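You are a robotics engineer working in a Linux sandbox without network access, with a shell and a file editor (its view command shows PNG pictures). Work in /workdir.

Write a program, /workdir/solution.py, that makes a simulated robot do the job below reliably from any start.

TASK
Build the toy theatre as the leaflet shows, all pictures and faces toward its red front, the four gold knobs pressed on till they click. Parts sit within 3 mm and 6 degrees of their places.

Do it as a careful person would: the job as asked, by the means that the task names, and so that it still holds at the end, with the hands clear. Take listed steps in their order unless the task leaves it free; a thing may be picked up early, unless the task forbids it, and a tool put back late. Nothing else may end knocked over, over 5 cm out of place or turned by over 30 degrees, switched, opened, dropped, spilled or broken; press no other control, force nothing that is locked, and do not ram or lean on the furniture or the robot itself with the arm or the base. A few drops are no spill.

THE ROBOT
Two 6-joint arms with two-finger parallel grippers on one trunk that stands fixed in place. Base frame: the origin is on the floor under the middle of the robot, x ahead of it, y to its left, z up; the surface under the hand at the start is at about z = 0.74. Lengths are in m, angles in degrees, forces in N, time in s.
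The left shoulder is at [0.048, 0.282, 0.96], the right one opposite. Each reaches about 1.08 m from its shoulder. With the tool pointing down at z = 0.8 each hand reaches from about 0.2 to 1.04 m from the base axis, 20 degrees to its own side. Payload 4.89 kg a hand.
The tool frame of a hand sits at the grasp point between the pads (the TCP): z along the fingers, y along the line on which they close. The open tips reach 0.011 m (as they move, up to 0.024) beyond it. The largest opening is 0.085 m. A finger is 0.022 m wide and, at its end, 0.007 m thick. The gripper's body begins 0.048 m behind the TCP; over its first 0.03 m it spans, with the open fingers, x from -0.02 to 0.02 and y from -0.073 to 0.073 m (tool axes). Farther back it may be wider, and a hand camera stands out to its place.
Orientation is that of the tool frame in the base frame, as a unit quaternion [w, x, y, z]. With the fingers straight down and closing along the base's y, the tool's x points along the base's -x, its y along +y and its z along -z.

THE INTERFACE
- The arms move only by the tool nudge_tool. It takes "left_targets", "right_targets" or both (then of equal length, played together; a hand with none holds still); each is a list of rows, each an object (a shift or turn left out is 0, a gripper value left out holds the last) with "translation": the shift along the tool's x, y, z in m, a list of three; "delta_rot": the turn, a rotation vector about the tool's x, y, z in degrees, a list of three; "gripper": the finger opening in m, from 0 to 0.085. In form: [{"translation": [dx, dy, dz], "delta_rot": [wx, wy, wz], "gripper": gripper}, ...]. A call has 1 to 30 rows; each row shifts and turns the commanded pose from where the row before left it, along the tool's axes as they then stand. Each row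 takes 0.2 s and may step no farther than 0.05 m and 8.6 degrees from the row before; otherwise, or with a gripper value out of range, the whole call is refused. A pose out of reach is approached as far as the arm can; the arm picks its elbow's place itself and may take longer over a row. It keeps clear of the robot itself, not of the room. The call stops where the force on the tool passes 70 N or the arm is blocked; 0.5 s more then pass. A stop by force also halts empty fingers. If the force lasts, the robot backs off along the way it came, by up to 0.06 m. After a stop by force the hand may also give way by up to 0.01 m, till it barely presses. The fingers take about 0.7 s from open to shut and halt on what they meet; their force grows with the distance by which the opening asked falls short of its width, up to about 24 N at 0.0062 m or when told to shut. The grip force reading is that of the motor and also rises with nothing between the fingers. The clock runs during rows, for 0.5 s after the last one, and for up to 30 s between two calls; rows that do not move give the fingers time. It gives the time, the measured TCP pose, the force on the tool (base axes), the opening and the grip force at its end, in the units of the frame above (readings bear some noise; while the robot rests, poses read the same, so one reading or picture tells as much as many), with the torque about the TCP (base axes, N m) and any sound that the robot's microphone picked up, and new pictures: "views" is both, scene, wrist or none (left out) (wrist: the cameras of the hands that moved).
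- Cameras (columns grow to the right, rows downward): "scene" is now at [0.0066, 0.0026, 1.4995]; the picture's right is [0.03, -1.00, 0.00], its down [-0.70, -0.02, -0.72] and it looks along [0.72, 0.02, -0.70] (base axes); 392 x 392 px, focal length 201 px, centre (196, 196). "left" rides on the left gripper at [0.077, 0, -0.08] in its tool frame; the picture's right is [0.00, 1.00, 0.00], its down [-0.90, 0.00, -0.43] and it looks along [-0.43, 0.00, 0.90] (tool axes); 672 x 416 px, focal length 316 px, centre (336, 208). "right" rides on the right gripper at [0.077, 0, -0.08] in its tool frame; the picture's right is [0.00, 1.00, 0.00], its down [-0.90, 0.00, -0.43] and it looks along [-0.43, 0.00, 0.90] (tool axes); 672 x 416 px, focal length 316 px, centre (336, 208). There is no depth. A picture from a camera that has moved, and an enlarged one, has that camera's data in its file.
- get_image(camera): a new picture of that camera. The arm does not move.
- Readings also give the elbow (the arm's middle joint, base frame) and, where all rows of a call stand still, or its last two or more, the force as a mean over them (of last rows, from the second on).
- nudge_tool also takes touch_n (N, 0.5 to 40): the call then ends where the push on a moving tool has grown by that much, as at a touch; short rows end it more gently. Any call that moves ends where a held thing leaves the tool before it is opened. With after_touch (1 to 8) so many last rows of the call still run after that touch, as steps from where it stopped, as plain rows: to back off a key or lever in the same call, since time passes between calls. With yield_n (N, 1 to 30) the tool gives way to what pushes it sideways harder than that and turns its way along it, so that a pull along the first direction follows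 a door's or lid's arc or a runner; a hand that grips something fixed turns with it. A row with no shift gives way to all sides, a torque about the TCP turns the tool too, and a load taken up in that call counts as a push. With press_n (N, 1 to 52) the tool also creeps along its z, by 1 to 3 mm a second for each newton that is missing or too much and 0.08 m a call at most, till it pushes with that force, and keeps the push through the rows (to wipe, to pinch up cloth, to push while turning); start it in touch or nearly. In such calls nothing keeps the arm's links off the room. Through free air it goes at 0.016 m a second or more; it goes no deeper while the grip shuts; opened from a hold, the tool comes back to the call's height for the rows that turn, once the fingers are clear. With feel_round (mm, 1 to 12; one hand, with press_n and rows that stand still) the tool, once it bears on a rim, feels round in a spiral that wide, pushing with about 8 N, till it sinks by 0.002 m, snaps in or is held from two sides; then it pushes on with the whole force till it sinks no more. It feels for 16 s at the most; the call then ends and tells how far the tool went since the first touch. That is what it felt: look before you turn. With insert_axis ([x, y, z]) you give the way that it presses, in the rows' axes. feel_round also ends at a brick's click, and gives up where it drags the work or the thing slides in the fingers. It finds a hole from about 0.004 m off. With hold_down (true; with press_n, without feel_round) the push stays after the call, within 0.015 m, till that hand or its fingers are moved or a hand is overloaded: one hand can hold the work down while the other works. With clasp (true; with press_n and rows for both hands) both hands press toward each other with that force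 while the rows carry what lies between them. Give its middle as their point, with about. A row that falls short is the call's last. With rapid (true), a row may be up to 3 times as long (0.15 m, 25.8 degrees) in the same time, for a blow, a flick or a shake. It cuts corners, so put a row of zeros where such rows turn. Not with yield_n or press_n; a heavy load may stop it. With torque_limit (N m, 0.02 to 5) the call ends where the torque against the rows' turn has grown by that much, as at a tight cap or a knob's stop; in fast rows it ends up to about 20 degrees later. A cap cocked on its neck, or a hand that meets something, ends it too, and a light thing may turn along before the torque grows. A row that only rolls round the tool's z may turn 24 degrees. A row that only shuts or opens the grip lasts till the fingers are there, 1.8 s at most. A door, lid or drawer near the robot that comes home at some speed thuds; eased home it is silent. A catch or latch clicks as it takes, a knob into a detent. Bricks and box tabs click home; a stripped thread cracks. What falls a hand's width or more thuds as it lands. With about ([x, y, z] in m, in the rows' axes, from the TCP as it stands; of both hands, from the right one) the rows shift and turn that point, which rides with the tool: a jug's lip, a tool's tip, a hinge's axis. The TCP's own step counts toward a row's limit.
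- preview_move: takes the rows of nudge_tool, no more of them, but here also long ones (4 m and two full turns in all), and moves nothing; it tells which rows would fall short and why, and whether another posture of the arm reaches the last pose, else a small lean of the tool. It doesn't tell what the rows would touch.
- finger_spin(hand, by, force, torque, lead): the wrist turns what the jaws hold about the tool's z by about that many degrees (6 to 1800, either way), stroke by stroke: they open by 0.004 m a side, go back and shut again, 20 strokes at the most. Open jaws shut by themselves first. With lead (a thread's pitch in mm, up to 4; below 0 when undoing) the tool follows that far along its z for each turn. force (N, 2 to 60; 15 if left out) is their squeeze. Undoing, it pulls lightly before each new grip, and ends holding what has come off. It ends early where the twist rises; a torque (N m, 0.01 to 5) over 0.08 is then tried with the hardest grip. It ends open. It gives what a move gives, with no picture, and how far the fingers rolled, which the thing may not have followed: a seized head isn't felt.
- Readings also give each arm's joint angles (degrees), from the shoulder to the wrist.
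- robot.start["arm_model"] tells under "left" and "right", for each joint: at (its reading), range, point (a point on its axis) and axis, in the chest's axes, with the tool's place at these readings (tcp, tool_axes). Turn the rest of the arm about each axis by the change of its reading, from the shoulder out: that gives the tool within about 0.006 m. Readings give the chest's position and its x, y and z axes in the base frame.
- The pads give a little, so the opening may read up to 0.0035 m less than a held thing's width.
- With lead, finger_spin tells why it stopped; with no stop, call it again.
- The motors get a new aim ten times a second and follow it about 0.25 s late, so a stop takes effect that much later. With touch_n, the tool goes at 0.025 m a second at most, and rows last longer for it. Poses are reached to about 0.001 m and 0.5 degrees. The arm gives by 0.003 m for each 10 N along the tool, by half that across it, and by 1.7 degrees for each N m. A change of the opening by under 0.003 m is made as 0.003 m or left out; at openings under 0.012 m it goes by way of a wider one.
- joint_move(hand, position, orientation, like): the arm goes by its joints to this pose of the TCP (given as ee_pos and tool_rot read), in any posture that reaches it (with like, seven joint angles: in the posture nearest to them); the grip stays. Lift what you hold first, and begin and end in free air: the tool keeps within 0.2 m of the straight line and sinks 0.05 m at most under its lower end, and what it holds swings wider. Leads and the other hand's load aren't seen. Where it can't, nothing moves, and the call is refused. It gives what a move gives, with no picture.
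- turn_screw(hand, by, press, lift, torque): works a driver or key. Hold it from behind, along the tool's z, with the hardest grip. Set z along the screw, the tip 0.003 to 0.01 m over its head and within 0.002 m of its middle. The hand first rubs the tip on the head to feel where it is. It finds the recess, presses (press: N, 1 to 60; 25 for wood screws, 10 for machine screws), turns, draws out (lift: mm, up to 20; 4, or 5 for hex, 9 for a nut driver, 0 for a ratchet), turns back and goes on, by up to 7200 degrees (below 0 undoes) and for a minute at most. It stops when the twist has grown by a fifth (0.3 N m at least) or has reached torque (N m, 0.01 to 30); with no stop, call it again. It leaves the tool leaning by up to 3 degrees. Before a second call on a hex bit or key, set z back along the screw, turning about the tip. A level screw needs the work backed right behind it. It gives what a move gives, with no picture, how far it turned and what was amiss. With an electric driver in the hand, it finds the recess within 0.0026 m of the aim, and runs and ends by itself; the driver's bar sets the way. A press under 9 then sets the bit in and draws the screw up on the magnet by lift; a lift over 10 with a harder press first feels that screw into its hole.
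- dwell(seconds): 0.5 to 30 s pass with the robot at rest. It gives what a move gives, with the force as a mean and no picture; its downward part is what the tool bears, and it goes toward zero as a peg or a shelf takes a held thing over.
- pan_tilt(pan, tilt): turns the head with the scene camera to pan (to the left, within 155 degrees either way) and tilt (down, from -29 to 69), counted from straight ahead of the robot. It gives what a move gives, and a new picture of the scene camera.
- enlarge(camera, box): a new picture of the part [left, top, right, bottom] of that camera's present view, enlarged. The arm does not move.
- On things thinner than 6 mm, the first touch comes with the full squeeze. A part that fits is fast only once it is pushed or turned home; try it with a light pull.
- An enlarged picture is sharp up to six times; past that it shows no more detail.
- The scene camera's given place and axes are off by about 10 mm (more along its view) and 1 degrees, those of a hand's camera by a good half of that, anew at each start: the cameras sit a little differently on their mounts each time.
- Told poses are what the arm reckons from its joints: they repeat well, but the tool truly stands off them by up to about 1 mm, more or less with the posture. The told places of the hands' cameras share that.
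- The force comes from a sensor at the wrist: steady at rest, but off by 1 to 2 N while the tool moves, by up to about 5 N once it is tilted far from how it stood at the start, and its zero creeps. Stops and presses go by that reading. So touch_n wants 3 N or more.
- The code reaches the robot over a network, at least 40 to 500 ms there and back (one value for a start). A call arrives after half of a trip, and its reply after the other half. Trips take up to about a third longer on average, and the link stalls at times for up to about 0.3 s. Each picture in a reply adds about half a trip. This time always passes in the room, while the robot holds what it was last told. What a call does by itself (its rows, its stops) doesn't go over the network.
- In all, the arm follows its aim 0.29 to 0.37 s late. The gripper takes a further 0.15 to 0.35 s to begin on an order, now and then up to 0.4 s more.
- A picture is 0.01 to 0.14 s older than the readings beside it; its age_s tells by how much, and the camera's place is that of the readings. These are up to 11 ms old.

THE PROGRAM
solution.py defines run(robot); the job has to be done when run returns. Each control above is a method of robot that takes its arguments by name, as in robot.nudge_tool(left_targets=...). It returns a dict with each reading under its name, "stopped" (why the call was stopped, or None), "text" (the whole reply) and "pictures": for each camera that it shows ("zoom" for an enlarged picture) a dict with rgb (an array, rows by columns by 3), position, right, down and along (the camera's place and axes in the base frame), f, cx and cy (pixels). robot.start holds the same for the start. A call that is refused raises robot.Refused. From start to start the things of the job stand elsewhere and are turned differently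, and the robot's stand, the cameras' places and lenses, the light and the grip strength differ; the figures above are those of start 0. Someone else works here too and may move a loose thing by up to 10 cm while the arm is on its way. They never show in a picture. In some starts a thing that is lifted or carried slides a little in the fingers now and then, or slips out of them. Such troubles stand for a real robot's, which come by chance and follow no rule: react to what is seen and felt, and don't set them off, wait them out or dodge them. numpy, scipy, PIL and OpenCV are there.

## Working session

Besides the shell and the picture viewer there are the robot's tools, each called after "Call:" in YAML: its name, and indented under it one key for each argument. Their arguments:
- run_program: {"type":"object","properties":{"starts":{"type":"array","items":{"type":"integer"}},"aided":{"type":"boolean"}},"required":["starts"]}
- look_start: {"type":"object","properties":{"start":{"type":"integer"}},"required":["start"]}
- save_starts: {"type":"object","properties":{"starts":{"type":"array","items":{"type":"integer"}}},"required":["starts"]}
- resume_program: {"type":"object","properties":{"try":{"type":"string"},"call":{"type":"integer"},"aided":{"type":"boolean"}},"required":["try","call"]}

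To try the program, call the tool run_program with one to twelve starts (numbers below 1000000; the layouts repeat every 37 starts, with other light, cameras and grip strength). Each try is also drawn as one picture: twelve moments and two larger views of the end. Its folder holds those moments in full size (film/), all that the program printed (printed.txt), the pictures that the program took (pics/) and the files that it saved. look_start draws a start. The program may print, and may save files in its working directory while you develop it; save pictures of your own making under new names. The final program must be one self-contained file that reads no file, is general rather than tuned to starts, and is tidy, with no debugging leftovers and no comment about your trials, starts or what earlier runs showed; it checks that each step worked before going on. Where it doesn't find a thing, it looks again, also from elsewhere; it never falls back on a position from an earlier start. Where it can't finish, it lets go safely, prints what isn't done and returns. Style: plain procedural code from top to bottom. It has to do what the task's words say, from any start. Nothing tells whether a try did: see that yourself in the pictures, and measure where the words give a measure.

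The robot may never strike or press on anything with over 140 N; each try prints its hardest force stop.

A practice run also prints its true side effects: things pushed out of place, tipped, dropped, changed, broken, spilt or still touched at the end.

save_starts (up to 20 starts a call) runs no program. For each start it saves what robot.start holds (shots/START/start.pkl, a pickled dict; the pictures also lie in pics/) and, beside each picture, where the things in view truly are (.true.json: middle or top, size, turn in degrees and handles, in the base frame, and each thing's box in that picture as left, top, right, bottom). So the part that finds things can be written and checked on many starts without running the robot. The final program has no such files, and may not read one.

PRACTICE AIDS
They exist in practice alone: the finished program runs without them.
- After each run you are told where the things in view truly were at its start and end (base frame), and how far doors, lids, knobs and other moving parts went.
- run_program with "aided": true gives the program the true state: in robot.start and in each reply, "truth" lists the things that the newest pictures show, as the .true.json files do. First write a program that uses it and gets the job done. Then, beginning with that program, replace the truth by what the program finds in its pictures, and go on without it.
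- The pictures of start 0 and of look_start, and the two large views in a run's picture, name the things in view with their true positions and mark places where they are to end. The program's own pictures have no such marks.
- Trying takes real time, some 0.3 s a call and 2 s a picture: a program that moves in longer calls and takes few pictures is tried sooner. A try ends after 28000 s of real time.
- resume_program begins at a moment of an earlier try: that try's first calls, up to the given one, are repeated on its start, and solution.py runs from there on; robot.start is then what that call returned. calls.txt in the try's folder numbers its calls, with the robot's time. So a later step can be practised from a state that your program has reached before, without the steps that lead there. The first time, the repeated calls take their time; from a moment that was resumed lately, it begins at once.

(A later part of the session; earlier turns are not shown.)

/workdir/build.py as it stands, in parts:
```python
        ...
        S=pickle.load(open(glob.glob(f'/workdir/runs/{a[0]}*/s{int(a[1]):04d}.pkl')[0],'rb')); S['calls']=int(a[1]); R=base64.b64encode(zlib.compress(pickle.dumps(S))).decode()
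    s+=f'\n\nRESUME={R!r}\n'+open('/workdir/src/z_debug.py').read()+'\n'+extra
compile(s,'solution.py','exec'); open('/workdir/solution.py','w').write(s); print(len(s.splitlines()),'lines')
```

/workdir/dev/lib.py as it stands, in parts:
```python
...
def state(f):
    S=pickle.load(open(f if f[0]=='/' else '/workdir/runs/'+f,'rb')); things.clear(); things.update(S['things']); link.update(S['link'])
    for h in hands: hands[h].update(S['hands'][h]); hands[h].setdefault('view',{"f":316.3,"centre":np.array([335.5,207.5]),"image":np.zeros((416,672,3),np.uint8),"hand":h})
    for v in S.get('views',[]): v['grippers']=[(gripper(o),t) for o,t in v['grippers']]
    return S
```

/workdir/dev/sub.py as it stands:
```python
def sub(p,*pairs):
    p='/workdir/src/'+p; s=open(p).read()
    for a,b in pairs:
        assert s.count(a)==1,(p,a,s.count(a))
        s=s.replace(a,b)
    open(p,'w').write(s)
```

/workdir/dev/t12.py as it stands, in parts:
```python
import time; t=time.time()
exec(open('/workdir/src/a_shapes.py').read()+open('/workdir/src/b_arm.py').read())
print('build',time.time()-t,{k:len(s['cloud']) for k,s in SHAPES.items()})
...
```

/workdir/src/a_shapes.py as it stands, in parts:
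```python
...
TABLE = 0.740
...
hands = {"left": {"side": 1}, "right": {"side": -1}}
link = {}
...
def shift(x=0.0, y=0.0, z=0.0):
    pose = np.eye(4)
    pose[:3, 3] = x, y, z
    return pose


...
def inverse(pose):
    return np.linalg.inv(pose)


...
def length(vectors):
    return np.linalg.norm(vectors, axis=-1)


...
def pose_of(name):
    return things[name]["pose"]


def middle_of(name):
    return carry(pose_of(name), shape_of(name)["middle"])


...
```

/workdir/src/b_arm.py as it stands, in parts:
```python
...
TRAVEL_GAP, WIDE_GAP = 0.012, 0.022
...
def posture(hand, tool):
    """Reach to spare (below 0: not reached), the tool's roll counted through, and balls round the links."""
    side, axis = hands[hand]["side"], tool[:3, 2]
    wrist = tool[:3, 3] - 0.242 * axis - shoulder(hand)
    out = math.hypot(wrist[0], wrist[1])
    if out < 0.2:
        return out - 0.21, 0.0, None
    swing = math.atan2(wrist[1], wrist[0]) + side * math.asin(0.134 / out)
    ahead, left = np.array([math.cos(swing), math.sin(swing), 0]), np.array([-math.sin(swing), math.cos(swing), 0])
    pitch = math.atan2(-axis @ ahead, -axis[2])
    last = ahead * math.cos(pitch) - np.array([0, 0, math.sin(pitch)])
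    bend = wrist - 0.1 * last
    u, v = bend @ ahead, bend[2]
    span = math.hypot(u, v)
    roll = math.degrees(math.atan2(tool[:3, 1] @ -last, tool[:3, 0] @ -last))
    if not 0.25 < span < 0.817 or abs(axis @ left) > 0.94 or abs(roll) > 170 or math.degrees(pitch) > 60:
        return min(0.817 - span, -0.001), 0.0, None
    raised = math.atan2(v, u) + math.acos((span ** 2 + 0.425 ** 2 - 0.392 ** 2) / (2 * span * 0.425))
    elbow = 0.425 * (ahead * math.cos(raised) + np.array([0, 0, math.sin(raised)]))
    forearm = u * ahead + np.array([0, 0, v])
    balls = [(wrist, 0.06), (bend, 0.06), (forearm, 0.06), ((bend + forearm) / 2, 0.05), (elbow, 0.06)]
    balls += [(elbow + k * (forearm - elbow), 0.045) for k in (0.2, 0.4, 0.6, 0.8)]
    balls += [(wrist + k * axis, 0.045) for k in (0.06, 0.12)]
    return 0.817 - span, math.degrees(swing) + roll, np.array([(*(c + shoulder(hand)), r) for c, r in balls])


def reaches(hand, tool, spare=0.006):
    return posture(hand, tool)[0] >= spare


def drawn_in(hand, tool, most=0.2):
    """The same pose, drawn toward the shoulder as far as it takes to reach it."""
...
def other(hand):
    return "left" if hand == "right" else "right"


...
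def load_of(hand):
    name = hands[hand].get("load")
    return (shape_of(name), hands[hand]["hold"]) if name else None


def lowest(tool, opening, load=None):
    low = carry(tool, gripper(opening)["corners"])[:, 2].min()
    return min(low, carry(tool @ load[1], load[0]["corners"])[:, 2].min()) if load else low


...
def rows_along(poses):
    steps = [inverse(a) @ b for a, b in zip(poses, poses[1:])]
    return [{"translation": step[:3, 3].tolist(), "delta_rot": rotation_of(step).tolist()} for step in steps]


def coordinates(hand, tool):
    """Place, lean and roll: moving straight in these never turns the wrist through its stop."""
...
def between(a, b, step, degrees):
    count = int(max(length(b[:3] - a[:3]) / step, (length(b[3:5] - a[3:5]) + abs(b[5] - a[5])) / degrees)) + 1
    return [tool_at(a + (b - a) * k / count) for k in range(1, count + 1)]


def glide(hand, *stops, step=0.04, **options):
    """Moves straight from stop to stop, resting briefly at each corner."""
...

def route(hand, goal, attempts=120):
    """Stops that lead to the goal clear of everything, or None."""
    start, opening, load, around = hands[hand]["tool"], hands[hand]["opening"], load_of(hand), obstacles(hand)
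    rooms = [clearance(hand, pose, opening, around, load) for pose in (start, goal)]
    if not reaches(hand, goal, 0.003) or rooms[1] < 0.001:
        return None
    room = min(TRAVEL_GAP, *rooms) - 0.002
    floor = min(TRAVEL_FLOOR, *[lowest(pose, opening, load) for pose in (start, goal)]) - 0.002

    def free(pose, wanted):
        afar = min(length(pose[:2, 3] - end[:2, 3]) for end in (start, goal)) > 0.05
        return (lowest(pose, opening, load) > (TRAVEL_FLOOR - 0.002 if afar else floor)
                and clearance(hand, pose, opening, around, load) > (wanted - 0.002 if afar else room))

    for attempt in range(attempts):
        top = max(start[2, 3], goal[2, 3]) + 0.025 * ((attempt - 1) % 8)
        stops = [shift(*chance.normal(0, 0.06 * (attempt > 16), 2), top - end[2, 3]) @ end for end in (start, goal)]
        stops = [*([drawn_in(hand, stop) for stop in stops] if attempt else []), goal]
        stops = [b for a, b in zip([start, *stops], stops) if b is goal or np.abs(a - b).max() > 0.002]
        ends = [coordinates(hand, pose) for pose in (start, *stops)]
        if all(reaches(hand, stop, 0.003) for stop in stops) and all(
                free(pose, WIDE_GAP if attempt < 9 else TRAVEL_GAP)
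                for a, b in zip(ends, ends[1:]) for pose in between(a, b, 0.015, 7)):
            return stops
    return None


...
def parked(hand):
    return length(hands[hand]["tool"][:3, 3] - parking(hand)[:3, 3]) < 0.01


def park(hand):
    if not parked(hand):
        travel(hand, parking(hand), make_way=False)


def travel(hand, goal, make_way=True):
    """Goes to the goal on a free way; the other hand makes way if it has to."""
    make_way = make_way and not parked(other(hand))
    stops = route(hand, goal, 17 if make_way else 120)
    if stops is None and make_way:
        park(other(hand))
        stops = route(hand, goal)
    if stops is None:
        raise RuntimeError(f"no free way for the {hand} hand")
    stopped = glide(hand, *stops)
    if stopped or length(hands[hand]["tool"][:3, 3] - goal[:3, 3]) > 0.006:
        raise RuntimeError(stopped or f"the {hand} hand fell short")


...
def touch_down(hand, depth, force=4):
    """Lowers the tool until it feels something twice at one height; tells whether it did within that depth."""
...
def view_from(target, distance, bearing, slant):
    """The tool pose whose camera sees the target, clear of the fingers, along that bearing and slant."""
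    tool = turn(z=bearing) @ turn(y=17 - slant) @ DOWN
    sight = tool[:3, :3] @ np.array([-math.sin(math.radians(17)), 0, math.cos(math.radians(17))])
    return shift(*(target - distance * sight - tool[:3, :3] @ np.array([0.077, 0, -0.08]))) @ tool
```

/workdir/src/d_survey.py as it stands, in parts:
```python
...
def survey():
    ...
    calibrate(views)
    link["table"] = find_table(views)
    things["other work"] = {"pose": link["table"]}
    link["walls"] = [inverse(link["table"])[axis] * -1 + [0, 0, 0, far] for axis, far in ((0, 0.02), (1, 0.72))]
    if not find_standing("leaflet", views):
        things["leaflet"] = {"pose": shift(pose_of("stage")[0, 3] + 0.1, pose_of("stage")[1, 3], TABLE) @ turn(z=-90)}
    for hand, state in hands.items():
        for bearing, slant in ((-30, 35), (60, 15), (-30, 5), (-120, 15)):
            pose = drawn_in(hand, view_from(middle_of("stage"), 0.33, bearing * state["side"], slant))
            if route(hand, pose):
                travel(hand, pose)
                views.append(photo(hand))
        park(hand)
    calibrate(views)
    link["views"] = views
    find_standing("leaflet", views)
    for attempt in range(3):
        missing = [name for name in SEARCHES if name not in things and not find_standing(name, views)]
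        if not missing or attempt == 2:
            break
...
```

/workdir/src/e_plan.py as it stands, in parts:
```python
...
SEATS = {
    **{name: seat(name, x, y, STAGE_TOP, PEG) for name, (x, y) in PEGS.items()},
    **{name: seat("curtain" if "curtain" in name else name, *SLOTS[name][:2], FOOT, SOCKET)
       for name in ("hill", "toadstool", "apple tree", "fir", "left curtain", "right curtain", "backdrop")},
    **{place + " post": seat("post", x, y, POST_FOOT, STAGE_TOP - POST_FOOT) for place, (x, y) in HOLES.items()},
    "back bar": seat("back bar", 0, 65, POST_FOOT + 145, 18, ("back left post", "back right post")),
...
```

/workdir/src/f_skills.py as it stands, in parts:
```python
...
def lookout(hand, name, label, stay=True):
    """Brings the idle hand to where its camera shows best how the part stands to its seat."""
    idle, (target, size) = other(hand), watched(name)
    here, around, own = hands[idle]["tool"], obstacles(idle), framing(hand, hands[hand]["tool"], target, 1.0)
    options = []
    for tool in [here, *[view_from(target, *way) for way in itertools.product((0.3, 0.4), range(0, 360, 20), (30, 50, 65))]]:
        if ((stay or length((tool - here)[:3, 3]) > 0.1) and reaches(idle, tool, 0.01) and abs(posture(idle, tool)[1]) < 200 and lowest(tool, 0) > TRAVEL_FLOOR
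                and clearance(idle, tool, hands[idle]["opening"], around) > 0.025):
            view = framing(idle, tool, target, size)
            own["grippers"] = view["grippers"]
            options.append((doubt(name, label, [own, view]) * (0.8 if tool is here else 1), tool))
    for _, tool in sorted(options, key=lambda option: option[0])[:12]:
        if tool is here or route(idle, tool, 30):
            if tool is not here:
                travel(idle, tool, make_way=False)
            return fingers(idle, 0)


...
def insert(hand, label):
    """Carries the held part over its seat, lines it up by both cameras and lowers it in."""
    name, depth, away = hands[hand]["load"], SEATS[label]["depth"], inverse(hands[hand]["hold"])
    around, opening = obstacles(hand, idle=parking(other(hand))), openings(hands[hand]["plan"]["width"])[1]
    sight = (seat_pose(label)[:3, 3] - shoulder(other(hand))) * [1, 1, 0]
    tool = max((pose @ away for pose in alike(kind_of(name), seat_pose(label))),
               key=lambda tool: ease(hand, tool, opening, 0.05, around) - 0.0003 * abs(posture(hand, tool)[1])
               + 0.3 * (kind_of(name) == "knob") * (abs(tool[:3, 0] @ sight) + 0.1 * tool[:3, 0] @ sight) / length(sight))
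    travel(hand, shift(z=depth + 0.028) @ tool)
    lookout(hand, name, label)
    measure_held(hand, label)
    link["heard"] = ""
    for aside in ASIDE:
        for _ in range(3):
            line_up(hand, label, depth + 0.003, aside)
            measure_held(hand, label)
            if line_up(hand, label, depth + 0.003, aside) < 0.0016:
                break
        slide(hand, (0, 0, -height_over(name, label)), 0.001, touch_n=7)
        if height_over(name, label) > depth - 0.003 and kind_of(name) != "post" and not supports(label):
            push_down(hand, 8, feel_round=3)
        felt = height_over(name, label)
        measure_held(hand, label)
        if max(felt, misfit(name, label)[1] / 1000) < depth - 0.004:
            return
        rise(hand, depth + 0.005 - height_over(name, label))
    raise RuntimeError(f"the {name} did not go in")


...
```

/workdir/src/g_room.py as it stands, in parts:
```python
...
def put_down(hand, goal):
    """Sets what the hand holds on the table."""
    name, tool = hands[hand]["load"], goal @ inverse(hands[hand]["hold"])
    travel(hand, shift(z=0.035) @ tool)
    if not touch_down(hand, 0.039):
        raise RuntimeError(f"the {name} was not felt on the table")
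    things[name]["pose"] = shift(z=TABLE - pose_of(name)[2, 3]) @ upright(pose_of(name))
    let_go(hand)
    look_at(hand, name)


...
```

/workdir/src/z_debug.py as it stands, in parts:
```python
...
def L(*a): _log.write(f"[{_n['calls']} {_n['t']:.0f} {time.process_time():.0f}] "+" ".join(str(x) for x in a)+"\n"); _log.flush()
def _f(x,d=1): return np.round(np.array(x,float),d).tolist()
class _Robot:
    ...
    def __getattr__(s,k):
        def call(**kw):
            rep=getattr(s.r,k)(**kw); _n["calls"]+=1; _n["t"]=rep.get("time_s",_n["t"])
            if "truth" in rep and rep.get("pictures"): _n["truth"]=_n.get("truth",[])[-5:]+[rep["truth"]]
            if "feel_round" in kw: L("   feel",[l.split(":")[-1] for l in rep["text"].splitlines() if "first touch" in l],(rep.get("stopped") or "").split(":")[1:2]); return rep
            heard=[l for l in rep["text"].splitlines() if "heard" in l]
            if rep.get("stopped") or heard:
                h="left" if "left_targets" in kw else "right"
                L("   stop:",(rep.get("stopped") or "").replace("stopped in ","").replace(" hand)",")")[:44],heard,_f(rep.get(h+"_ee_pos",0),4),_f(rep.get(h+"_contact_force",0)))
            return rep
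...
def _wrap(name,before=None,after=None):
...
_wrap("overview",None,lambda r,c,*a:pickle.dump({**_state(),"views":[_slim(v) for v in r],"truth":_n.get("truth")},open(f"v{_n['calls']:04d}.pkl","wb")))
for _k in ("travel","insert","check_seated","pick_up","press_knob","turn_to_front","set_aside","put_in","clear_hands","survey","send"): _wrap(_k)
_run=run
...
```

```bash
cd /workdir/runs; ls | tr '\n' ' '; echo; grep -l -E "thud|lost what|slipped" 01[4-9]*/log.txt | while read f; do echo $f; grep -E -B4 -m1 "thud|lost what|slipped" $f | cut -c1-200; done
```

```text
002_start1 003_start0 004_start0 005_start0 006_start0 007_start1 008_start1 009_start1 010_start0 011_start0 012_start12 012_start16 012_start2 012_start6 013_start0 013_start1 013_start12 013_start13 013_start14 013_start16 013_start18 013_start2 013_start3 013_start6 013_start7 013_start9 014_start0 014_start1 014_start13 014_start9 015_start13 016_start0 016_start12 016_start13 016_start16 016_start2 016_start9 017_start0 017_start13 018_start0 018_start1 018_start13 019_start0 019_start16 019_start2 019_start7 019_start9 020_start0 020_start1 020_start12 020_start13 020_start14 020_start16 020_start18 020_start3 020_start6 020_start7 020_start9 
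014_start1/log.txt
[477 794] == back right knob
[477 794]  plan knob 4 left lean 24 worth 0.82
[480 803]   look 1.00 [0.1, -1.0, 0.0] [0.0, 0.0, 0.0]
[483 810]   grip 18.1 [-0.8, -0.5, 0.4]
[487 820]    stop: stopped in row 10 (left hand): the held  ['heard: thud'] [0.736, 0.2078, 0.9578] [-0.4, -1.0, 0.3]
017_start0/log.txt
[742 1138 146]   meas 0.55 off [0.4, 0.0, 9.2] [0.3, -0.3, 0.0] chg [0.8, -0.1, -1.4] [-0.1, -0.2, -0.0] stage [-0.0, 0.1, -0.1]
[744 1143 146]    stop: row 11 (left): the force on the tool [] [0.6289, -0.0875, 0.9355] [0.1, -0.2, 1.4]
[746 1143 147]   meas 0.59 off [-0.2, -1.3, 6.1] [0.2, -0.0, 0.0] chg [-0.9, -0.6, 1.4] [-0.2, -0.1, -0.1] stage [-0.2, 0.1, 0.1]
[746 1143 147]   meas 0.49 off [6.9, 3.8, -5.8] [0.6, 0.1, 0.0] chg [7.7, -0.1, -10.4] [0.2, -0.2, 0.2] stage [0.1, -0.1, -0.0]
[747 1145 147]    stop:  ['heard: thud'] [0.6289, -0.0875, 0.9355] [0.1, -0.3, 0.7]
017_start13/log.txt
[812 1343 146]   meas 0.65 off [-0.9, -0.4, 14.6] [-0.8, 1.1, 0.0] chg [0.0, -1.6, -7.8] [-1.0, 1.0, -0.1] stage [0.1, 0.2, -0.0]
[815 1351 146]    stop: row 14 (left): the force on the tool [] [0.664, 0.0303, 0.9054] [-1.0, 1.4, 0.2]
[817 1351 147]   meas 0.61 off [0.2, -0.8, 14.2] [-0.8, 0.5, 0.0] chg [0.4, -1.9, 0.3] [-0.8, 0.0, 0.0] stage [-0.1, 0.2, 0.1]
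[817 1351 147]   meas 0.60 off [0.5, -0.6, 15.7] [-0.3, 0.1, 0.0] chg [0.5, -1.4, 1.8] [-0.2, -0.2, -0.3] stage [-0.1, 0.2, -0.0]
[818 1354 147]    stop:  ['heard: thud'] [0.664, 0.0303, 0.9054] [-1.1, 1.5, 0.5]
018_start13/log.txt
[210 431 29] == back bar
[210 431 29]  plan back bar right lean 12 worth 0.94
[213 439 29]   look 0.97 [-0.1, 0.4, 0.0] [0.0, 0.0, -0.1]
[216 447 29]   grip 22.0 [0.0, -0.3, 0.1]
[219 453 29]    stop: row 8 (right): the held thing left t ['heard: thud'] [0.6476, -0.3257, 0.964] [-0.1, -1.0, -0.9]
019_start16/log.txt
[703 1338 142]   meas 0.83 off [4.0, -4.3, 11.6] [-0.3, -0.0, -0.0] chg [-0.0, -0.4, -0.1] [0.0, -0.1, 0.0] stage [-0.0, -0.0, 0.5]
[707 1340 142]   meas 0.90 off [2.9, -2.0, 10.6] [-0.2, -0.1, 0.0] chg [-0.1, -0.0, -0.8] [0.1, -0.0, -0.0] stage [-0.3, 5.7, -0.5]
[709 1346 142]    stop: row 11 (right): the force on the tool change [] [0.8835, -0.1497, 0.9331] [0.6, 0.2, 0.4]
[711 1346 142]   meas 0.91 off [5.8, 3.6, 4.3] [-0.2, 0.0, -0.0] chg [-0.0, -0.1, -0.8] [-0.0, 0.0, -0.1] stage [-0.5, -6.3, -0.7]
[713 1350 142]    stop:  ['heard: thud'] [0.8832, -0.1494, 0.9782] [0.4, -0.1, -0.4]
019_start2/log.txt
[203 470 64]   facing -82.5
[213 495 64]   facing 0.4
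[213 495 64] == wizard
[213 495 65]  plan wizard right lean 12 worth 0.95
[214 497 65]    stop:  ['heard: thud, thud'] [0.4504, -0.331, 1.1001] [0.5, 0.3, -0.5]
019_start7/log.txt
[686 1287 149]   meas 0.98 off [-1.9, -0.2, 8.7] [0.0, 0.0, -0.0] chg [1.7, 0.0, -3.4] [-0.0, 0.0, -0.0] stage [-0.1, 0.2, 0.2]
[690 1289 149]   meas 0.98 off [-0.4, -0.4, 11.3] [0.0, 0.0, -0.0] chg [0.1, -0.1, -0.1] [-0.0, 0.0, 0.0] stage [0.0, 0.2, -0.1]
[691 1293 149]    stop: row 12 (right): the force on the tool change [] [0.7106, -0.1311, 0.9346] [-0.2, -1.3, 0.4]
[693 1293 149]   meas 0.97 off [-0.3, -1.1, 4.5] [-0.0, 0.0, 0.0] chg [0.1, 0.0, -0.1] [0.0, 0.0, 0.0] stage [-0.0, 0.2, 0.0]
[694 1295 149]    stop:  ['heard: thud'] [0.7107, -0.1311, 0.9347] [-0.4, -1.5, -0.5]
```

```bash
cd /workdir/dev; cat sub.py; cat > a.py <<'EOF'
from sub import sub
sub('b_arm.py',
("""        return min(0.817 - span, -0.001), 0.0, None
""","""        return min(0.817 - span, -0.001), math.degrees(swing) + roll, None
"""),
('''def route(hand, goal, attempts=120):
    """Stops that lead to the goal clear of everything, or None."""
''','''def routes(hand, goal, attempts):
    """Lists of stops that lead to the goal clear of everything, low and roomy ones first."""
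'''),
("""    if not reaches(hand, goal, 0.003) or rooms[1] < 0.001:
        return None
""","""    if not reaches(hand, goal, 0.003) or rooms[1] < 0.001:
        return
"""),
("""    for attempt in range(attempts):
        top = max(start[2, 3], goal[2, 3]) + 0.025 * ((attempt - 1) % 8)
""","""    heights = sorted(itertools.product(np.arange(8) * 0.025, (WIDE_GAP, TRAVEL_GAP)), key=lambda h: h[0] - 6 * h[1])
    for attempt in range(attempts):
        higher, wanted = heights[(attempt - 1) % 16] if attempt else (0, WIDE_GAP)
        top = max(start[2, 3], goal[2, 3]) + higher
"""),
("""                free(pose, WIDE_GAP if attempt < 9 else TRAVEL_GAP)
                for a, b in zip(ends, ends[1:]) for pose in between(a, b, 0.015, 7)):
            return stops
    return None
""",'''                free(pose, wanted) for a, b in zip(ends, ends[1:]) for pose in between(a, b, 0.015, 7)):
            yield stops


def joints_allow(hand, stops):
    """Asks the robot whether its arm can follow that way."""
    ends = [coordinates(hand, pose) for pose in (hands[hand]["tool"], *stops)]
    poses = [hands[hand]["tool"], *[pose for a, b in zip(ends, ends[1:]) for pose in between(a, b, 0.12, 35)]]
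    return "would fall short" not in link["robot"].preview_move(**{hand + "_targets": rows_along(poses)[:30]})["text"]


def go(hand, goal, attempts=17):
    """Goes to the goal if there is a free way; tells whether there was."""
    stops = next((s for s in itertools.islice(routes(hand, goal, attempts), 4) if joints_allow(hand, s)), None)
    if stops is None:
        return False
    stopped = glide(hand, *stops)
    if stopped or length(hands[hand]["tool"][:3, 3] - goal[:3, 3]) > 0.008:
        raise RuntimeError(stopped or f"the {hand} hand fell short")
    return True
'''),
("""    make_way = make_way and not parked(other(hand))
    stops = route(hand, goal, 17 if make_way else 120)
    if stops is None and make_way:
        park(other(hand))
        stops = route(hand, goal)
    if stops is None:
        raise RuntimeError(f"no free way for the {hand} hand")
    stopped = glide(hand, *stops)
    if stopped or length(hands[hand]["tool"][:3, 3] - goal[:3, 3]) > 0.006:
        raise RuntimeError(stopped or f"the {hand} hand fell short")
""","""    if make_way and not parked(other(hand)):
        if go(hand, goal):
            return
        park(other(hand))
    if not go(hand, goal, 150):
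        raise RuntimeError(f"no free way for the {hand} hand")
"""))
sub('d_survey.py',("""            pose = drawn_in(hand, view_from(middle_of("stage"), 0.33, bearing * state["side"], slant))
            if route(hand, pose):
                travel(hand, pose)
""","""            if go(hand, drawn_in(hand, view_from(middle_of("stage"), 0.33, bearing * state["side"], slant))):
"""))
sub('f_skills.py',("""        if tool is here or route(idle, tool, 30):
            if tool is not here:
                travel(idle, tool, make_way=False)
""","""        if tool is here or go(idle, tool, 30):
"""),
("""    name, depth, away = hands[hand]["load"], SEATS[label]["depth"], inverse(hands[hand]["hold"])
""","""    name, depth, planned = hands[hand]["load"], SEATS[label]["depth"], hands[hand]["plan"]["hold"]
"""),
("""    tool = max((pose @ away for pose in alike""","""    tool = max((pose @ inverse(planned) for pose in alike"""),
("""    travel(hand, shift(z=depth + 0.028) @ tool)
""","""    travel(hand, shift(z=depth + 0.028) @ tool @ planned @ inverse(hands[hand]["hold"]))
"""))
sub('g_room.py',("""    if not touch_down(hand, 0.039):""","""    if not touch_down(hand, pose_of(name)[2, 3] - goal[2, 3] + 0.007):"""))
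sub('z_debug.py',("""            if "feel_round" in kw:""","""            if k=="preview_move":
                _n["pv"]=_n.get("pv",0)+1
                if _n["pv"]==1 or "would fall short" in rep["text"]: L("   preview",rep["text"].replace("\\n"," | ")[:330])
                return rep
            if "feel_round" in kw:"""),
("""for _k in ("travel",""","""def _g_after(r,c,hand,*stops,**k):
    miss=length(hands[hand]["tool"][:3,3]-stops[-1][:3,3])
    if miss>0.005: L("   short",hand,_f(miss*1000),"goal",_f(coordinates(hand,stops[-1]),3),"at",_f(coordinates(hand,hands[hand]["tool"]),3))
    if hands[hand]["load"] and "step" not in k: L("   carry low point",_f([1000*(lowest(s,0,load_of(hand))-TABLE) for s in stops],0))
_wrap("glide",None,_g_after)
for _k in ("go","travel","""))
EOF
python3 a.py; cd ..; grep -n "route(" src/*.py; python3 build.py
```

```text
def sub(p,*pairs):
    p='/workdir/src/'+p; s=open(p).read()
    for a,b in pairs:
        assert s.count(a)==1,(p,a,s.count(a))
        s=s.replace(a,b)
    open(p,'w').write(s)
1935 lines
```

Call:
run_program:
  starts: [3,6,7,9,16,18]

```text
start 3: the program ran to its end; ended at 1255 s after 761 calls; force stops 0; side effects: none; picture: runs/021_start3/film.png
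truly, at the start (base frame, m): theatre stage middle [0.835, -0.005, 0.758], turned 177.0 degrees; toadstool flat middle [0.743, 0.333, 0.774], turned -87.0 degrees; hill flat middle [0.808, 0.336, 0.773], turned -87.0 degrees; fir tree flat middle [0.873, 0.389, 0.801], turned -87.0 degrees; apple tree flat middle [0.878, 0.289, 0.8], turned -87.0 degrees; castle backdrop middle [0.95, 0.343, 0.808], turned -87.0 degrees; curtain flat middle [0.92, -0.207, 0.812], turned -85.0 degrees; curtain flat middle [0.929, -0.306, 0.812], turned -85.0 degrees; peg doll middle [0.722, -0.454, 0.767], turned -111.0 degrees; peg doll middle [0.788, -0.414, 0.772], turned 52.0 degrees; peg doll middle [0.884, -0.427, 0.766], turned 63.0 degrees; theatre post middle [0.835, -0.189, 0.827], turned -85.0 degrees; theatre post middle [0.839, -0.239, 0.827], turned -85.0 degrees; theatre post middle [0.844, -0.289, 0.827], turned -85.0 degrees; theatre post middle [0.848, -0.339, 0.827], turned -85.0 degrees; star gable middle [0.653, 0.019, 0.766], turned -99.0 degrees
truly, at the end (base frame, m): theatre stage middle [0.766, -0.023, 0.758], turned 177.0 degrees; toadstool flat middle [0.709, 0.004, 0.78], turned 177.0 degrees; hill flat middle [0.764, -0.056, 0.779], turned 177.0 degrees; fir tree flat middle [0.831, -0.034, 0.807], turned 177.0 degrees; apple tree flat middle [0.7, -0.026, 0.806], turned 178.0 degrees; castle backdrop middle [0.763, -0.086, 0.814], turned 177.0 degrees; curtain flat middle [0.852, 0.032, 0.818], turned 177.0 degrees; curtain flat middle [0.686, 0.04, 0.818], turned 177.0 degrees; peg doll middle [0.807, 0.01, 0.793], turned 177.0 degrees; peg doll middle [0.75, 0.03, 0.792], turned 180.0 degrees; theatre post middle [0.878, -0.093, 0.827], turned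 -63.0 degrees; theatre post middle [0.654, 0.048, 0.827], turned -107.0 degrees; theatre post middle [0.648, -0.082, 0.827], turned -18.0 degrees; theatre post middle [0.884, 0.037, 0.827], turned -78.0 degrees; star gable middle [0.77, 0.042, 0.917], turned 177.0 degrees; back bar middle [0.763, -0.087, 0.896], turned 177.0 degrees

start 6: the program ran to its end; ended at 1122 s after 705 calls; force stops 0; side effects: th knob1 is still touched; picture: runs/021_start6/film.png
truly, at the start (base frame, m): theatre stage middle [0.552, 0.009, 0.758], turned -83.0 degrees; toadstool flat middle [0.431, 0.343, 0.774], turned -97.0 degrees; hill flat middle [0.496, 0.335, 0.773], turned -97.0 degrees; fir tree flat middle [0.569, 0.376, 0.801], turned -97.0 degrees; apple tree flat middle [0.556, 0.277, 0.8], turned -97.0 degrees; castle backdrop middle [0.637, 0.317, 0.808], turned -97.0 degrees; curtain flat middle [0.558, -0.232, 0.812], turned -90.0 degrees; curtain flat middle [0.559, -0.332, 0.812], turned -90.0 degrees; peg doll middle [0.765, -0.346, 0.767], turned -17.0 degrees; peg doll middle [0.351, -0.437, 0.772], turned -32.0 degrees; peg doll middle [0.373, -0.29, 0.766], turned -48.0 degrees; theatre post middle [0.475, -0.208, 0.827], turned -90.0 degrees; theatre post middle [0.475, -0.258, 0.827], turned -90.0 degrees; theatre post middle [0.475, -0.308, 0.827], turned -90.0 degrees; theatre post middle [0.476, -0.358, 0.827], turned -90.0 degrees; star gable middle [0.386, 0.032, 0.766], turned -91.0 degrees
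truly, at the end (base frame, m): theatre stage middle [0.552, 0.009, 0.758], turned -83.0 degrees; toadstool flat middle [0.536, -0.052, 0.78], turned -82.0 degrees; hill flat middle [0.586, 0.014, 0.779], turned -83.0 degrees; fir tree flat middle [0.55, 0.076, 0.807], turned -82.0 degrees; apple tree flat middle [0.568, -0.055, 0.806], turned -83.0 degrees; castle backdrop middle [0.619, 0.017, 0.814], turned -83.0 degrees; curtain flat middle [0.483, 0.083, 0.818], turned -83.0 degrees; curtain flat middle [0.504, -0.081, 0.818], turned -83.0 degrees; peg doll middle [0.513, 0.045, 0.793], turned -83.0 degrees; peg doll middle [0.55, 0.013, 0.798], turned -83.0 degrees; peg doll middle [0.503, -0.015, 0.792], turned -82.0 degrees; theatre post middle [0.602, 0.132, 0.827], turned -98.0 degrees; theatre post middle [0.473, 0.115, 0.827], turned -99.0 degrees; theatre post middle [0.502, -0.113, 0.827], turned -9.0 degrees; theatre post middle [0.631, -0.097, 0.827], turned 37.0 degrees; star gable middle [0.488, 0.001, 0.917], turned -83.0 degrees

start 7: the program ran to its end; ended at 1725 s after 1060 calls; force stops 0; side effects: none; picture: runs/021_start7/film.png
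truly, at the start (base frame, m): theatre stage middle [0.894, 0.034, 0.758], turned 102.0 degrees; toadstool flat middle [0.788, 0.31, 0.774], turned -93.0 degrees; hill flat middle [0.853, 0.307, 0.773], turned -93.0 degrees; fir tree flat middle [0.923, 0.354, 0.801], turned -93.0 degrees; apple tree flat middle [0.918, 0.254, 0.8], turned -93.0 degrees; castle backdrop middle [0.995, 0.301, 0.808], turned -93.0 degrees; curtain flat middle [0.962, -0.252, 0.812], turned -110.0 degrees; curtain flat middle [0.927, -0.346, 0.812], turned -110.0 degrees; peg doll middle [0.715, -0.244, 0.767], turned -161.0 degrees; peg doll middle [0.857, -0.433, 0.766], turned 94.0 degrees; theatre post middle [0.893, -0.2, 0.827], turned -110.0 degrees; theatre post middle [0.875, -0.247, 0.827], turned -110.0 degrees; theatre post middle [0.858, -0.294, 0.827], turned -110.0 degrees; theatre post middle [0.84, -0.34, 0.827], turned -110.0 degrees; star gable middle [0.707, 0.042, 0.766], turned -103.0 degrees; back bar middle [0.763, -0.306, 0.745], turned -90.0 degrees
truly, at the end (base frame, m): theatre stage middle [0.759, -0.008, 0.758], turned 101.0 degrees; hill flat middle [0.726, -0.014, 0.779], turned 101.0 degrees; fir tree flat middle [0.765, -0.074, 0.807], turned 101.0 degrees; apple tree flat middle [0.743, 0.055, 0.806], turned 101.0 degrees; castle backdrop middle [0.693, -0.021, 0.814], turned 101.0 degrees; curtain flat middle [0.836, -0.078, 0.818], turned 101.0 degrees; curtain flat middle [0.807, 0.085, 0.818], turned 101.0 degrees; peg doll middle [0.801, -0.041, 0.793], turned 101.0 degrees; peg doll middle [0.762, -0.012, 0.798], turned 100.0 degrees; peg doll middle [0.807, 0.02, 0.792], turned 101.0 degrees; theatre post middle [0.845, -0.109, 0.827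], turned 160.0 degrees; theatre post middle [0.674, 0.092, 0.827], turned -57.0 degrees; theatre post middle [0.801, 0.117, 0.827], turned -138.0 degrees; theatre post middle [0.717, -0.134, 0.827], turned 149.0 degrees; star gable middle [0.822, 0.004, 0.917], turned 101.0 degrees; back bar middle [0.763, -0.306, 0.745], turned -90.0 degrees

start 9: the program ran to its end; ended at 1368 s after 842 calls; force stops 0; side effects: none; picture: runs/021_start9/film.png
truly, at the start (base frame, m): theatre stage middle [0.569, 0.022, 0.758], turned -111.0 degrees; toadstool flat middle [0.426, 0.37, 0.774], turned -107.0 degrees; hill flat middle [0.488, 0.352, 0.773], turned -107.0 degrees; fir tree flat middle [0.567, 0.38, 0.801], turned -107.0 degrees; apple tree flat middle [0.538, 0.284, 0.8], turned -107.0 degrees; castle backdrop middle [0.624, 0.311, 0.808], turned -107.0 degrees; curtain flat middle [0.565, -0.236, 0.812], turned -69.0 degrees; curtain flat middle [0.601, -0.329, 0.812], turned -69.0 degrees; peg doll middle [0.783, -0.297, 0.767], turned 19.0 degrees; peg doll middle [0.414, -0.005, 0.772], turned 166.0 degrees; peg doll middle [0.335, -0.266, 0.766], turned 75.0 degrees; theatre post middle [0.479, -0.242, 0.827], turned -69.0 degrees; theatre post middle [0.497, -0.289, 0.827], turned -69.0 degrees; theatre post middle [0.515, -0.336, 0.827], turned -69.0 degrees; theatre post middle [0.533, -0.382, 0.827], turned -69.0 degrees; star gable middle [0.351, 0.015, 0.766], turned -96.0 degrees
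truly, at the end (base frame, m): theatre stage middle [0.568, 0.022, 0.758], turned -111.0 degrees; toadstool flat middle [0.525, -0.024, 0.78], turned -111.0 degrees; hill flat middle [0.599, 0.01, 0.779], turned -111.0 degrees; fir tree flat middle [0.597, 0.081, 0.807], turned -110.0 degrees; apple tree flat middle [0.552, -0.042, 0.806], turned -111.0 degrees; castle backdrop middle [0.628, -0.001, 0.814], turned -111.0 degrees; curtain flat middle [0.536, 0.123, 0.818], turned -111.0 degrees; curtain flat middle [0.481, -0.034, 0.818], turned -110.0 degrees; peg doll middle [0.549, 0.072, 0.793], turned -111.0 degrees; peg doll middle [0.567, 0.026, 0.798], turned -111.0 degrees; peg doll middle [0.513, 0.023, 0.792], turned -111.0 degrees; theatre post middle [0.669, 0.107, 0.827], turned 24.0 degrees; theatre post middle [0.467, -0.063, 0.827], turned -7.0 degrees; theatre post middle [0.547, 0.152, 0.827], turned 24.0 degrees; theatre post middle [0.588, -0.109, 0.827], turned 54.0 degrees; star gable middle [0.507, 0.044, 0.917], turned 70.0 degrees

start 16: the program ran to its end; ended at 1709 s after 962 calls; force stops 0; side effects: none; picture: runs/021_start16/film.png
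truly, at the start (base frame, m): theatre stage middle [0.884, -0.049, 0.758], turned -4.0 degrees; toadstool flat middle [0.784, 0.291, 0.774], turned -103.0 degrees; hill flat middle [0.847, 0.276, 0.773], turned -103.0 degrees; fir tree flat middle [0.924, 0.309, 0.801], turned -103.0 degrees; apple tree flat middle [0.901, 0.212, 0.8], turned -103.0 degrees; castle backdrop middle [0.985, 0.243, 0.808], turned -103.0 degrees; curtain flat middle [0.989, -0.217, 0.812], turned -78.0 degrees; curtain flat middle [1.01, -0.315, 0.812], turned -78.0 degrees; peg doll middle [0.897, 0.071, 0.767], turned 95.0 degrees; peg doll middle [1.029, -0.444, 0.772], turned 109.0 degrees; peg doll middle [0.778, -0.18, 0.766], turned -40.0 degrees; theatre post middle [0.902, -0.211, 0.827], turned -78.0 degrees; theatre post middle [0.913, -0.26, 0.827], turned -78.0 degrees; theatre post middle [0.923, -0.308, 0.827], turned -78.0 degrees; theatre post middle [0.934, -0.357, 0.827], turned -78.0 degrees; star gable middle [0.689, -0.21, 0.766], turned 90.0 degrees
truly, at the end (base frame, m): theatre stage middle [0.779, -0.088, 0.758], turned -3.0 degrees; toadstool flat middle [0.835, -0.116, 0.78], turned -3.0 degrees; hill flat middle [0.78, -0.054, 0.779], turned -3.0 degrees; fir tree flat middle [0.713, -0.081, 0.807], turned -3.0 degrees; apple tree flat middle [0.844, -0.087, 0.806], turned -3.0 degrees; castle backdrop middle [0.781, -0.024, 0.814], turned -3.0 degrees; curtain flat middle [0.693, -0.146, 0.818], turned -3.0 degrees; curtain flat middle [0.858, -0.158, 0.818], turned -3.0 degrees; peg doll middle [0.737, -0.121, 0.793], turned -3.0 degrees; peg doll middle [0.794, -0.142, 0.792], turned -1.0 degrees; theatre post middle [0.667, -0.018, 0.827],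 turned -33.0 degrees; theatre post middle [0.897, -0.029, 0.827], turned -34.0 degrees; theatre post middle [0.891, -0.159, 0.828], turned -68.0 degrees; theatre post middle [0.66, -0.148, 0.827], turned -18.0 degrees; star gable middle [0.775, -0.153, 0.917], turned -3.0 degrees; back bar middle [0.782, -0.023, 0.896], turned -3.0 degrees

start 18: the program ran to its end; ended at 1598 s after 840 calls; force stops 0; side effects: none; picture: runs/021_start18/film.png
truly, at the start (base frame, m): theatre stage middle [0.887, 0.024, 0.758], turned -180.0 degrees; toadstool flat middle [0.775, 0.326, 0.774], turned -87.0 degrees; hill flat middle [0.84, 0.329, 0.773], turned -87.0 degrees; fir tree flat middle [0.906, 0.382, 0.801], turned -87.0 degrees; apple tree flat middle [0.91, 0.282, 0.8], turned -87.0 degrees; castle backdrop middle [0.982, 0.335, 0.808], turned -87.0 degrees; curtain flat middle [0.954, -0.241, 0.812], turned -99.0 degrees; curtain flat middle [0.939, -0.34, 0.812], turned -99.0 degrees; peg doll middle [0.876, -0.43, 0.767], turned -88.0 degrees; peg doll middle [0.74, -0.156, 0.772], turned -85.0 degrees; peg doll middle [0.672, -0.157, 0.766], turned -24.0 degrees; theatre post middle [0.875, -0.204, 0.827], turned -99.0 degrees; theatre post middle [0.867, -0.253, 0.827], turned -99.0 degrees; theatre post middle [0.86, -0.303, 0.827], turned -99.0 degrees; theatre post middle [0.853, -0.352, 0.827], turned -99.0 degrees; star gable middle [0.72, 0.02, 0.766], turned -92.0 degrees
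truly, at the end (base frame, m): theatre stage middle [0.784, -0.056, 0.758], turned 180.0 degrees; toadstool flat middle [0.726, -0.031, 0.78], turned 180.0 degrees; hill flat middle [0.784, -0.09, 0.779], turned 180.0 degrees; fir tree flat middle [0.849, -0.063, 0.807], turned 180.0 degrees; apple tree flat middle [0.717, -0.063, 0.806], turned 180.0 degrees; castle backdrop middle [0.783, -0.117, 0.814], turned 180.0 degrees; curtain flat middle [0.701, 0.006, 0.818], turned 180.0 degrees; curtain flat middle [0.866, 0.006, 0.818], turned 180.0 degrees; peg doll middle [0.824, -0.021, 0.793], turned -179.0 degrees; peg doll middle [0.788, -0.054, 0.798], turned -180.0 degrees; peg doll middle [0.765, -0.004, 0.792], turned 178.0 degrees; theatre post middle [0.668, -0.121, 0.828], turned -120.0 degrees; theatre post middle [0.669, 0.009, 0.827], turned -103.0 degrees; theatre post middle [0.899, 0.009, 0.827], turned -136.0 degrees; theatre post middle [0.899, -0.121, 0.827], turned -165.0 degrees; star gable middle [0.785, 0.008, 0.917], turned -180.0 degrees
```

```bash
cd /workdir/dev; python3 lg.py 021 | cut -c1-260; grep -h "preview" ../runs/021*/log.txt | cut -c1-330 | head -12; grep -h "   short" ../runs/021*/log.txt | head; grep -h "carry low" ../runs/021*/log.txt | sed 's/.*\[//;s/\]//' | awk -F, '{m=0;for(i=1;i<=NF;i++)if($i+0>m)m=$i+0;print int(m/20)*20}' | sort -n | uniq -c | tr '\n' ' '
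```

```text
# 021_start16 [962 1709 187] end
  56 room: 0 meas, 6 stops drag relay
  189 wizard: 4 meas, 2 stops relay
  747 front left knob: 7 meas, 0 stops !!787 the knob 2 does not sit right
  817 front left knob: 6 meas, 0 stops !!854 the knob 2 does not sit right
# 021_start18 [840 1598 168] end
  56 room: 0 meas, 1 stops relay !!67 the right hand lost what it held
  95 room: 0 meas, 6 stops drag relay
  482 backdrop: 4 meas, 1 stops
# 021_start3 [761 1255 145] end
  56 room: 0 meas, 2 stops drag relay
  269 toadstool: 4 meas, 1 stops
# 021_start6 [705 1122 141] end
  413 back right post: 10 meas, 3 stops
  613 back right knob: 0 meas, 0 stops !!621 the fingers missed the knob 3
  687 front left knob: 0 meas, 0 stops !!699 no free way for the right hand !!701 no free way for the right hand !!703 no free way for the right hand !!705 no free way for the right hand
# 021_start7 [1060 1725 188] end
  56 room: 0 meas, 4 stops drag relay
  179 wizard: 4 meas, 2 stops relay
  289 hill: 4 meas, 1 stops
  454 backdrop: 4 meas, 1 stops
  485 back left post: 31 meas, 0 stops !!663 the post 4 did not go in
  800 back bar: 0 meas, 0 stops !!800 no place to set the back bar aside
  830 back bar: 0 meas, 0 stops !!830 no place to set the back bar aside
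  854 back bar: 0 meas, 0 stops !!854 no place to set the back bar aside
  878 back bar: 0 meas, 0 stops !!878 no place to set the back bar aside
# 021_start9 [842 1368 218] end
  221 toadstool: 0 meas, 0 stops !!224 no free way for the right hand
  444 back right post: 8 meas, 2 stops
  687 front left knob: 0 meas, 0 stops !!688 no free way for the right hand
  716 front left knob: 0 meas, 0 stops !!717 no free way for the right hand
  741 front left knob: 0 meas, 0 stops !!742 no free way for the right hand
  766 front left knob: 0 meas, 0 stops !!767 no free way for the right hand
  767 front right knob: 0 meas, 0 stops !!767 no free way for the right hand
  791 front right knob: 0 meas, 0 stops !!792 no free way for the right hand
  816 front right knob: 0 meas, 0 stops !!817 no free way for the right hand
  841 front right knob: 0 meas, 0 stops !!842 no free way for the right hand
[1 0 1]    preview every row is in reach
[1 0 1]    preview every row is in reach
[1 0 1]    preview every row is in reach
[1 0 1]    preview every row is in reach
[1 0 1]    preview every row is in reach
[695 1143 100]    preview left hand would fall short: row 4 (row 4: the arm would meet the other arm; short by 0.004 m and 0.0 degrees; no clear posture reaches the last pose from here; it does with the tool turned by [-10.0, 0.0, -11.0] degrees about the base axes)
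[696 1143 101]    preview left hand would fall short: row 4, 5 (row 4: the arm would meet the other arm; short by 0.045 m and 5.0 degrees; no clear posture reaches the last pose from here; it does with the tool turned by [-10.0, 0.0, -11.0] degrees about the base axes)
[697 1143 101]    preview left hand would fall short: row 5, 6, 7 (row 5: the arm would meet the other arm; short by 0.022 m and 2.0 degrees; no clear posture reaches the last pose from here; it does with the tool turned by [-10.0, 0.0, -11.0] degrees about the base axes)
[698 1143 101]    preview left hand would fall short: row 5, 6 (row 5: the arm would meet the other arm; short by 0.04 m and 4.0 degrees; no clear posture reaches the last pose from here; it does with the tool turned by [-10.0, 0.0, -11.0] degrees about the base axes)
[1 0 1]    preview every row is in reach
[458 748 80]    preview left hand would fall short: row 5 (row 5: the arm would meet the other arm; short by 0.06 m and 5.0 degrees; no clear posture reaches the last pose from here; it does with the tool turned by [3.0, 12.0, 8.0] degrees about the base axes)
[459 748 81]    preview left hand would fall short: row 7, 8, 9 (row 7: the arm would meet the other arm; short by 0.018 m and 1.0 degrees; no clear posture reaches the last pose from here; it does with the tool turned by [3.0, 12.0, 8.0] degrees about the base axes)
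      2 20       2 40      19 60      10 80      19 100       6 120      10 140      13 160      24 180      14 200      11 220       2 240       1 280       1 360 
```

```bash
cd /workdir/dev; python3 lg.py 021_start16 "front left knob" | cut -c1-170 | grep -v carry; python3 lg.py 021_start18 "room" | cut -c1-170 | head -16;  python3 lg.py 021_start6 "back right knob|front left knob" | cut -c1-200| grep -v carry; grep -h "preview" ../runs/021_start9/log.txt | cut -c1-200 | sed -n '2,4p;$p'
```

```text
# 021_start16 [962 1709 187] end
747 == front left knob
747 plan knob 2 left lean 0 worth 0.75
751 look 1.00 -0.3 0.5 0| 0 0 0|
755 grip 17.5 0.6 -0.9 -0.2|
764 meas 0.78 off 0.4 -1.5 36.6| 0.1 0 0| chg 0.6 0.2 0| 0 -0.1 0| stage 0.3 1.1 -0.1|
767 meas 0.84 off 1.7 1.3 10| 0.2 0 0| chg 0.4 0.1 -0.6| -0.1 -0.1 -0.1| stage 0 -0.1 0|
770 meas 0.79 off 0.5 0.5 11.4| 0 -0.3 0| chg 0.3 0.5 -0.3| 0.1 0.1 0.2| stage 0 0.1 0|
773 meas 0.85 off 1.7 1.4 1.5| 0.1 -0.2 0| chg 0.3 0.3 -0.2| 0 0 -0.1| stage 0.3 -0.1 0|
777 meas 0.88 off 3.6 2.7 1.4| 0.1 -0.1 0| chg -0.1 -0.7 1.4| 0 0 0| stage -0.2 0.3 0|
782 meas 0.89 off 4.2 0.3 2.0| 0.1 -0.1 0| chg -0.5 -0.5 2.0| 0 0 -0.1| stage -0.2 0 -0.1|
787 meas 0.88 off 3.1 3.3 1.5| 0 -0.2 0| chg -0.9 -0.6 1.5| 0.1 0 0.3| stage 0.3 -0.1 0.3|
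787 !! check_seated the knob 2 does not sit right
787 print Mishap: the knob 2 does not sit right
789 -- look again
817 missing |
817 == front left knob
817 plan knob 2 left lean 0 worth 0.75
821 look 1.00 -1.1 0.1 2.9| -1.0 -0.1 0.2|
825 grip 17.5 0.7 -0.8 -0.1|
832 meas 0.80 off -6.1 -4.3 32.3| -0.2 0.1 0| chg -1.5 -1.4 -2.9| 0 0 -0.1| stage 0.2 0.6 0.2|
835 meas 0.81 off 1.0 1.0 10.9| 0 0.1 0| chg -0.2 0 0| 0.1 0 -0.1| stage 0.1 0 0|
840 meas 0.84 off 2.4 1.3 1.3| -0.2 0.1 0| chg -0.2 0 -0.3| 0 0 0| stage -0.3 -0.4 0|
844 meas 0.87 off 3.8 2.7 1.5| -0.2 0.1 0| chg -0.3 1.0 1.5| 0 0 0| stage 0 0.2 0|
849 meas 0.89 off 3.6 0.4 1.8| -0.2 -0.1 0| chg 0 0.7 1.8| 0 -0.1 -0.1| stage 0.1 0.1 -0.1|
854 meas 0.86 off 2.4 2.5 1.5| -0.3 0 0| chg 0.1 0.6 1.5| -0.1 -0.1 0.2| stage 0.1 -0.2 0.2|
854 !! check_seated the knob 2 does not sit right
854 print Mishap: the knob 2 does not sit right
856 -- look again
884 missing |
884 == front left knob
884 plan knob 2 right lean 0 worth 0.75
888 look 0.98 0.7 -0.2 1.7| -0.1 0 -0.1|
892 grip 17.3 -0.5 0.9 0.1|
901 meas 0.82 off -2.7 -2.3 33.8| 0.1 -0.2 0| chg 0.6 -0.2 -1.3| 0 0 0| stage -1.0 -0.2 -0.4|
904 meas 0.87 off 0.1 -0.4 11.1| 0.2 -0.1 0| chg 0.2 -0.1 -1.3| 0 -0.1 0| stage 0.6 -0.3 0.1|
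907 meas 0.86 off -0.6 0.6 1.8| 0.2 -0.3 0| chg 0.2 0.2 -1.2| 0 0 0| stage -0.1 0 0|
911 meas 0.90 off -1.5 1.9 1.9| 0.1 -0.2 0| chg 0.2 0.2 1.9| 0.1 0 0| stage 0.3 -0.1 0|
916 stop: row 12 (right)F change 0.6607 -0.1469 0.946| -0.3 -0.1 0.5|
917 stop:  'heard: snap'| 0.6609 -0.1468 0.9444| 0.1 0 14.3|
# 021_start18 [840 1598 168] end
56 == room
56 plan gable right lean 0 worth 0.22
60 look 0.90 -1.0 0.6 0| 0 0 0|
63 grip 4.0 0.2 -0.4 0.2|
65 put down 0.77 -0.4| 90
67 stop: row 4 (right): the held thing left the tool; 0.7201 0.0205 0.9531| 0.2 0 0|
67 !! send the right hand lost what it held
67 print Mishap: the right hand lost what it held
69 -- look again
95 missing |
95 == room
95 plan gable right lean 55 worth -0.58
99 look 0.88 -2.4 0.1 0| 0 0 0.2|
103 grip 4.0 0.8 2.1 -1.4|
105 put down 0.77 -0.4| 90
# 021_start6 [705 1122 141] end
613 == back right knob
613 plan knob 3 left lean 0 worth 0.74
617 look 1.00 0.8 0.7 0| 0 0 0|
621 !! take_hold the fingers missed the knob 3
621 print Mishap: the fingers missed the knob 3
623 -- look again
651 missing |
651 == back right knob
651 plan knob 3 left lean 12 worth 0.70
655 look 0.98 -0.1 0.3 0| 0 0 0|
658 grip 17.6 0.9 0.5 1.3|
666 meas 0.90 off 0.4 -0.3 37.7| 0 -0.1 0| chg 0.2 0 0.3| 0 0 0| stage -1.0 -0.2 -0.3|
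669 meas 0.93 off 0.6 -0.1 10.3| 0 -0.1 0| chg 0.2 0.3 0.1| 0 0 0| stage 0.1 0.2 0|
674 meas 0.88 off 0.7 -0.7 1.2| 0 -0.1 0| chg 0.3 0.1 -0.3| 0 0 0| stage -0.1 0 0|
678 meas 0.96 off 0.7 -0.9 1.6| 0 -0.1 0| chg -0.5 -0.1 1.6| 0 0 -0.1| stage -0.1 0 -0.1|
683 stop: row 12 (left)F changed 0.6314 -0.0977 0.9466| 0.8 -0.3 2.6|
685 stop:  'heard: snap'| 0.6323 -0.0986 0.9445| 0.8 -0.1 24.8|
687 == front left knob
687 plan knob 4 right lean 12 worth 0.69
693 look 1.00 -1.0 -0.9 0| 0 0 0|
697 grip 17.2 -0.4 2.2 1.3|
699 !! travel no free way for the right hand
699 print Mishap: no free way for the right hand
700 -- look again
701 !! travel no free way for the right hand
701 print Mishap: no free way for the right hand
702 -- look again
703 !! travel no free way for the right hand
703 print Mishap: no free way for the right hand
704 -- look again
705 !! travel no free way for the right hand
705 print Mishap: no free way for the right hand
705 end
[458 748 80]    preview left hand would fall short: row 5 (row 5: the arm would meet the other arm; short by 0.06 m and 5.0 degrees; no clear posture reaches the last pose from here; it does with the 
[459 748 81]    preview left hand would fall short: row 7, 8, 9 (row 7: the arm would meet the other arm; short by 0.018 m and 1.0 degrees; no clear posture reaches the last pose from here; it does wi
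[460 748 81]    preview left hand would fall short: row 5, 6, 7, 8 (row 5: the arm would meet the other arm; short by 0.022 m and 2.0 degrees; no clear posture reaches the last pose from here; it does
[461 748 81]    preview left hand would fall short: row 7, 8, 9 (row 7: the arm would meet the other arm; short by 0.049 m and 4.0 degrees; no clear posture reaches the last pose from here; it does wi
```

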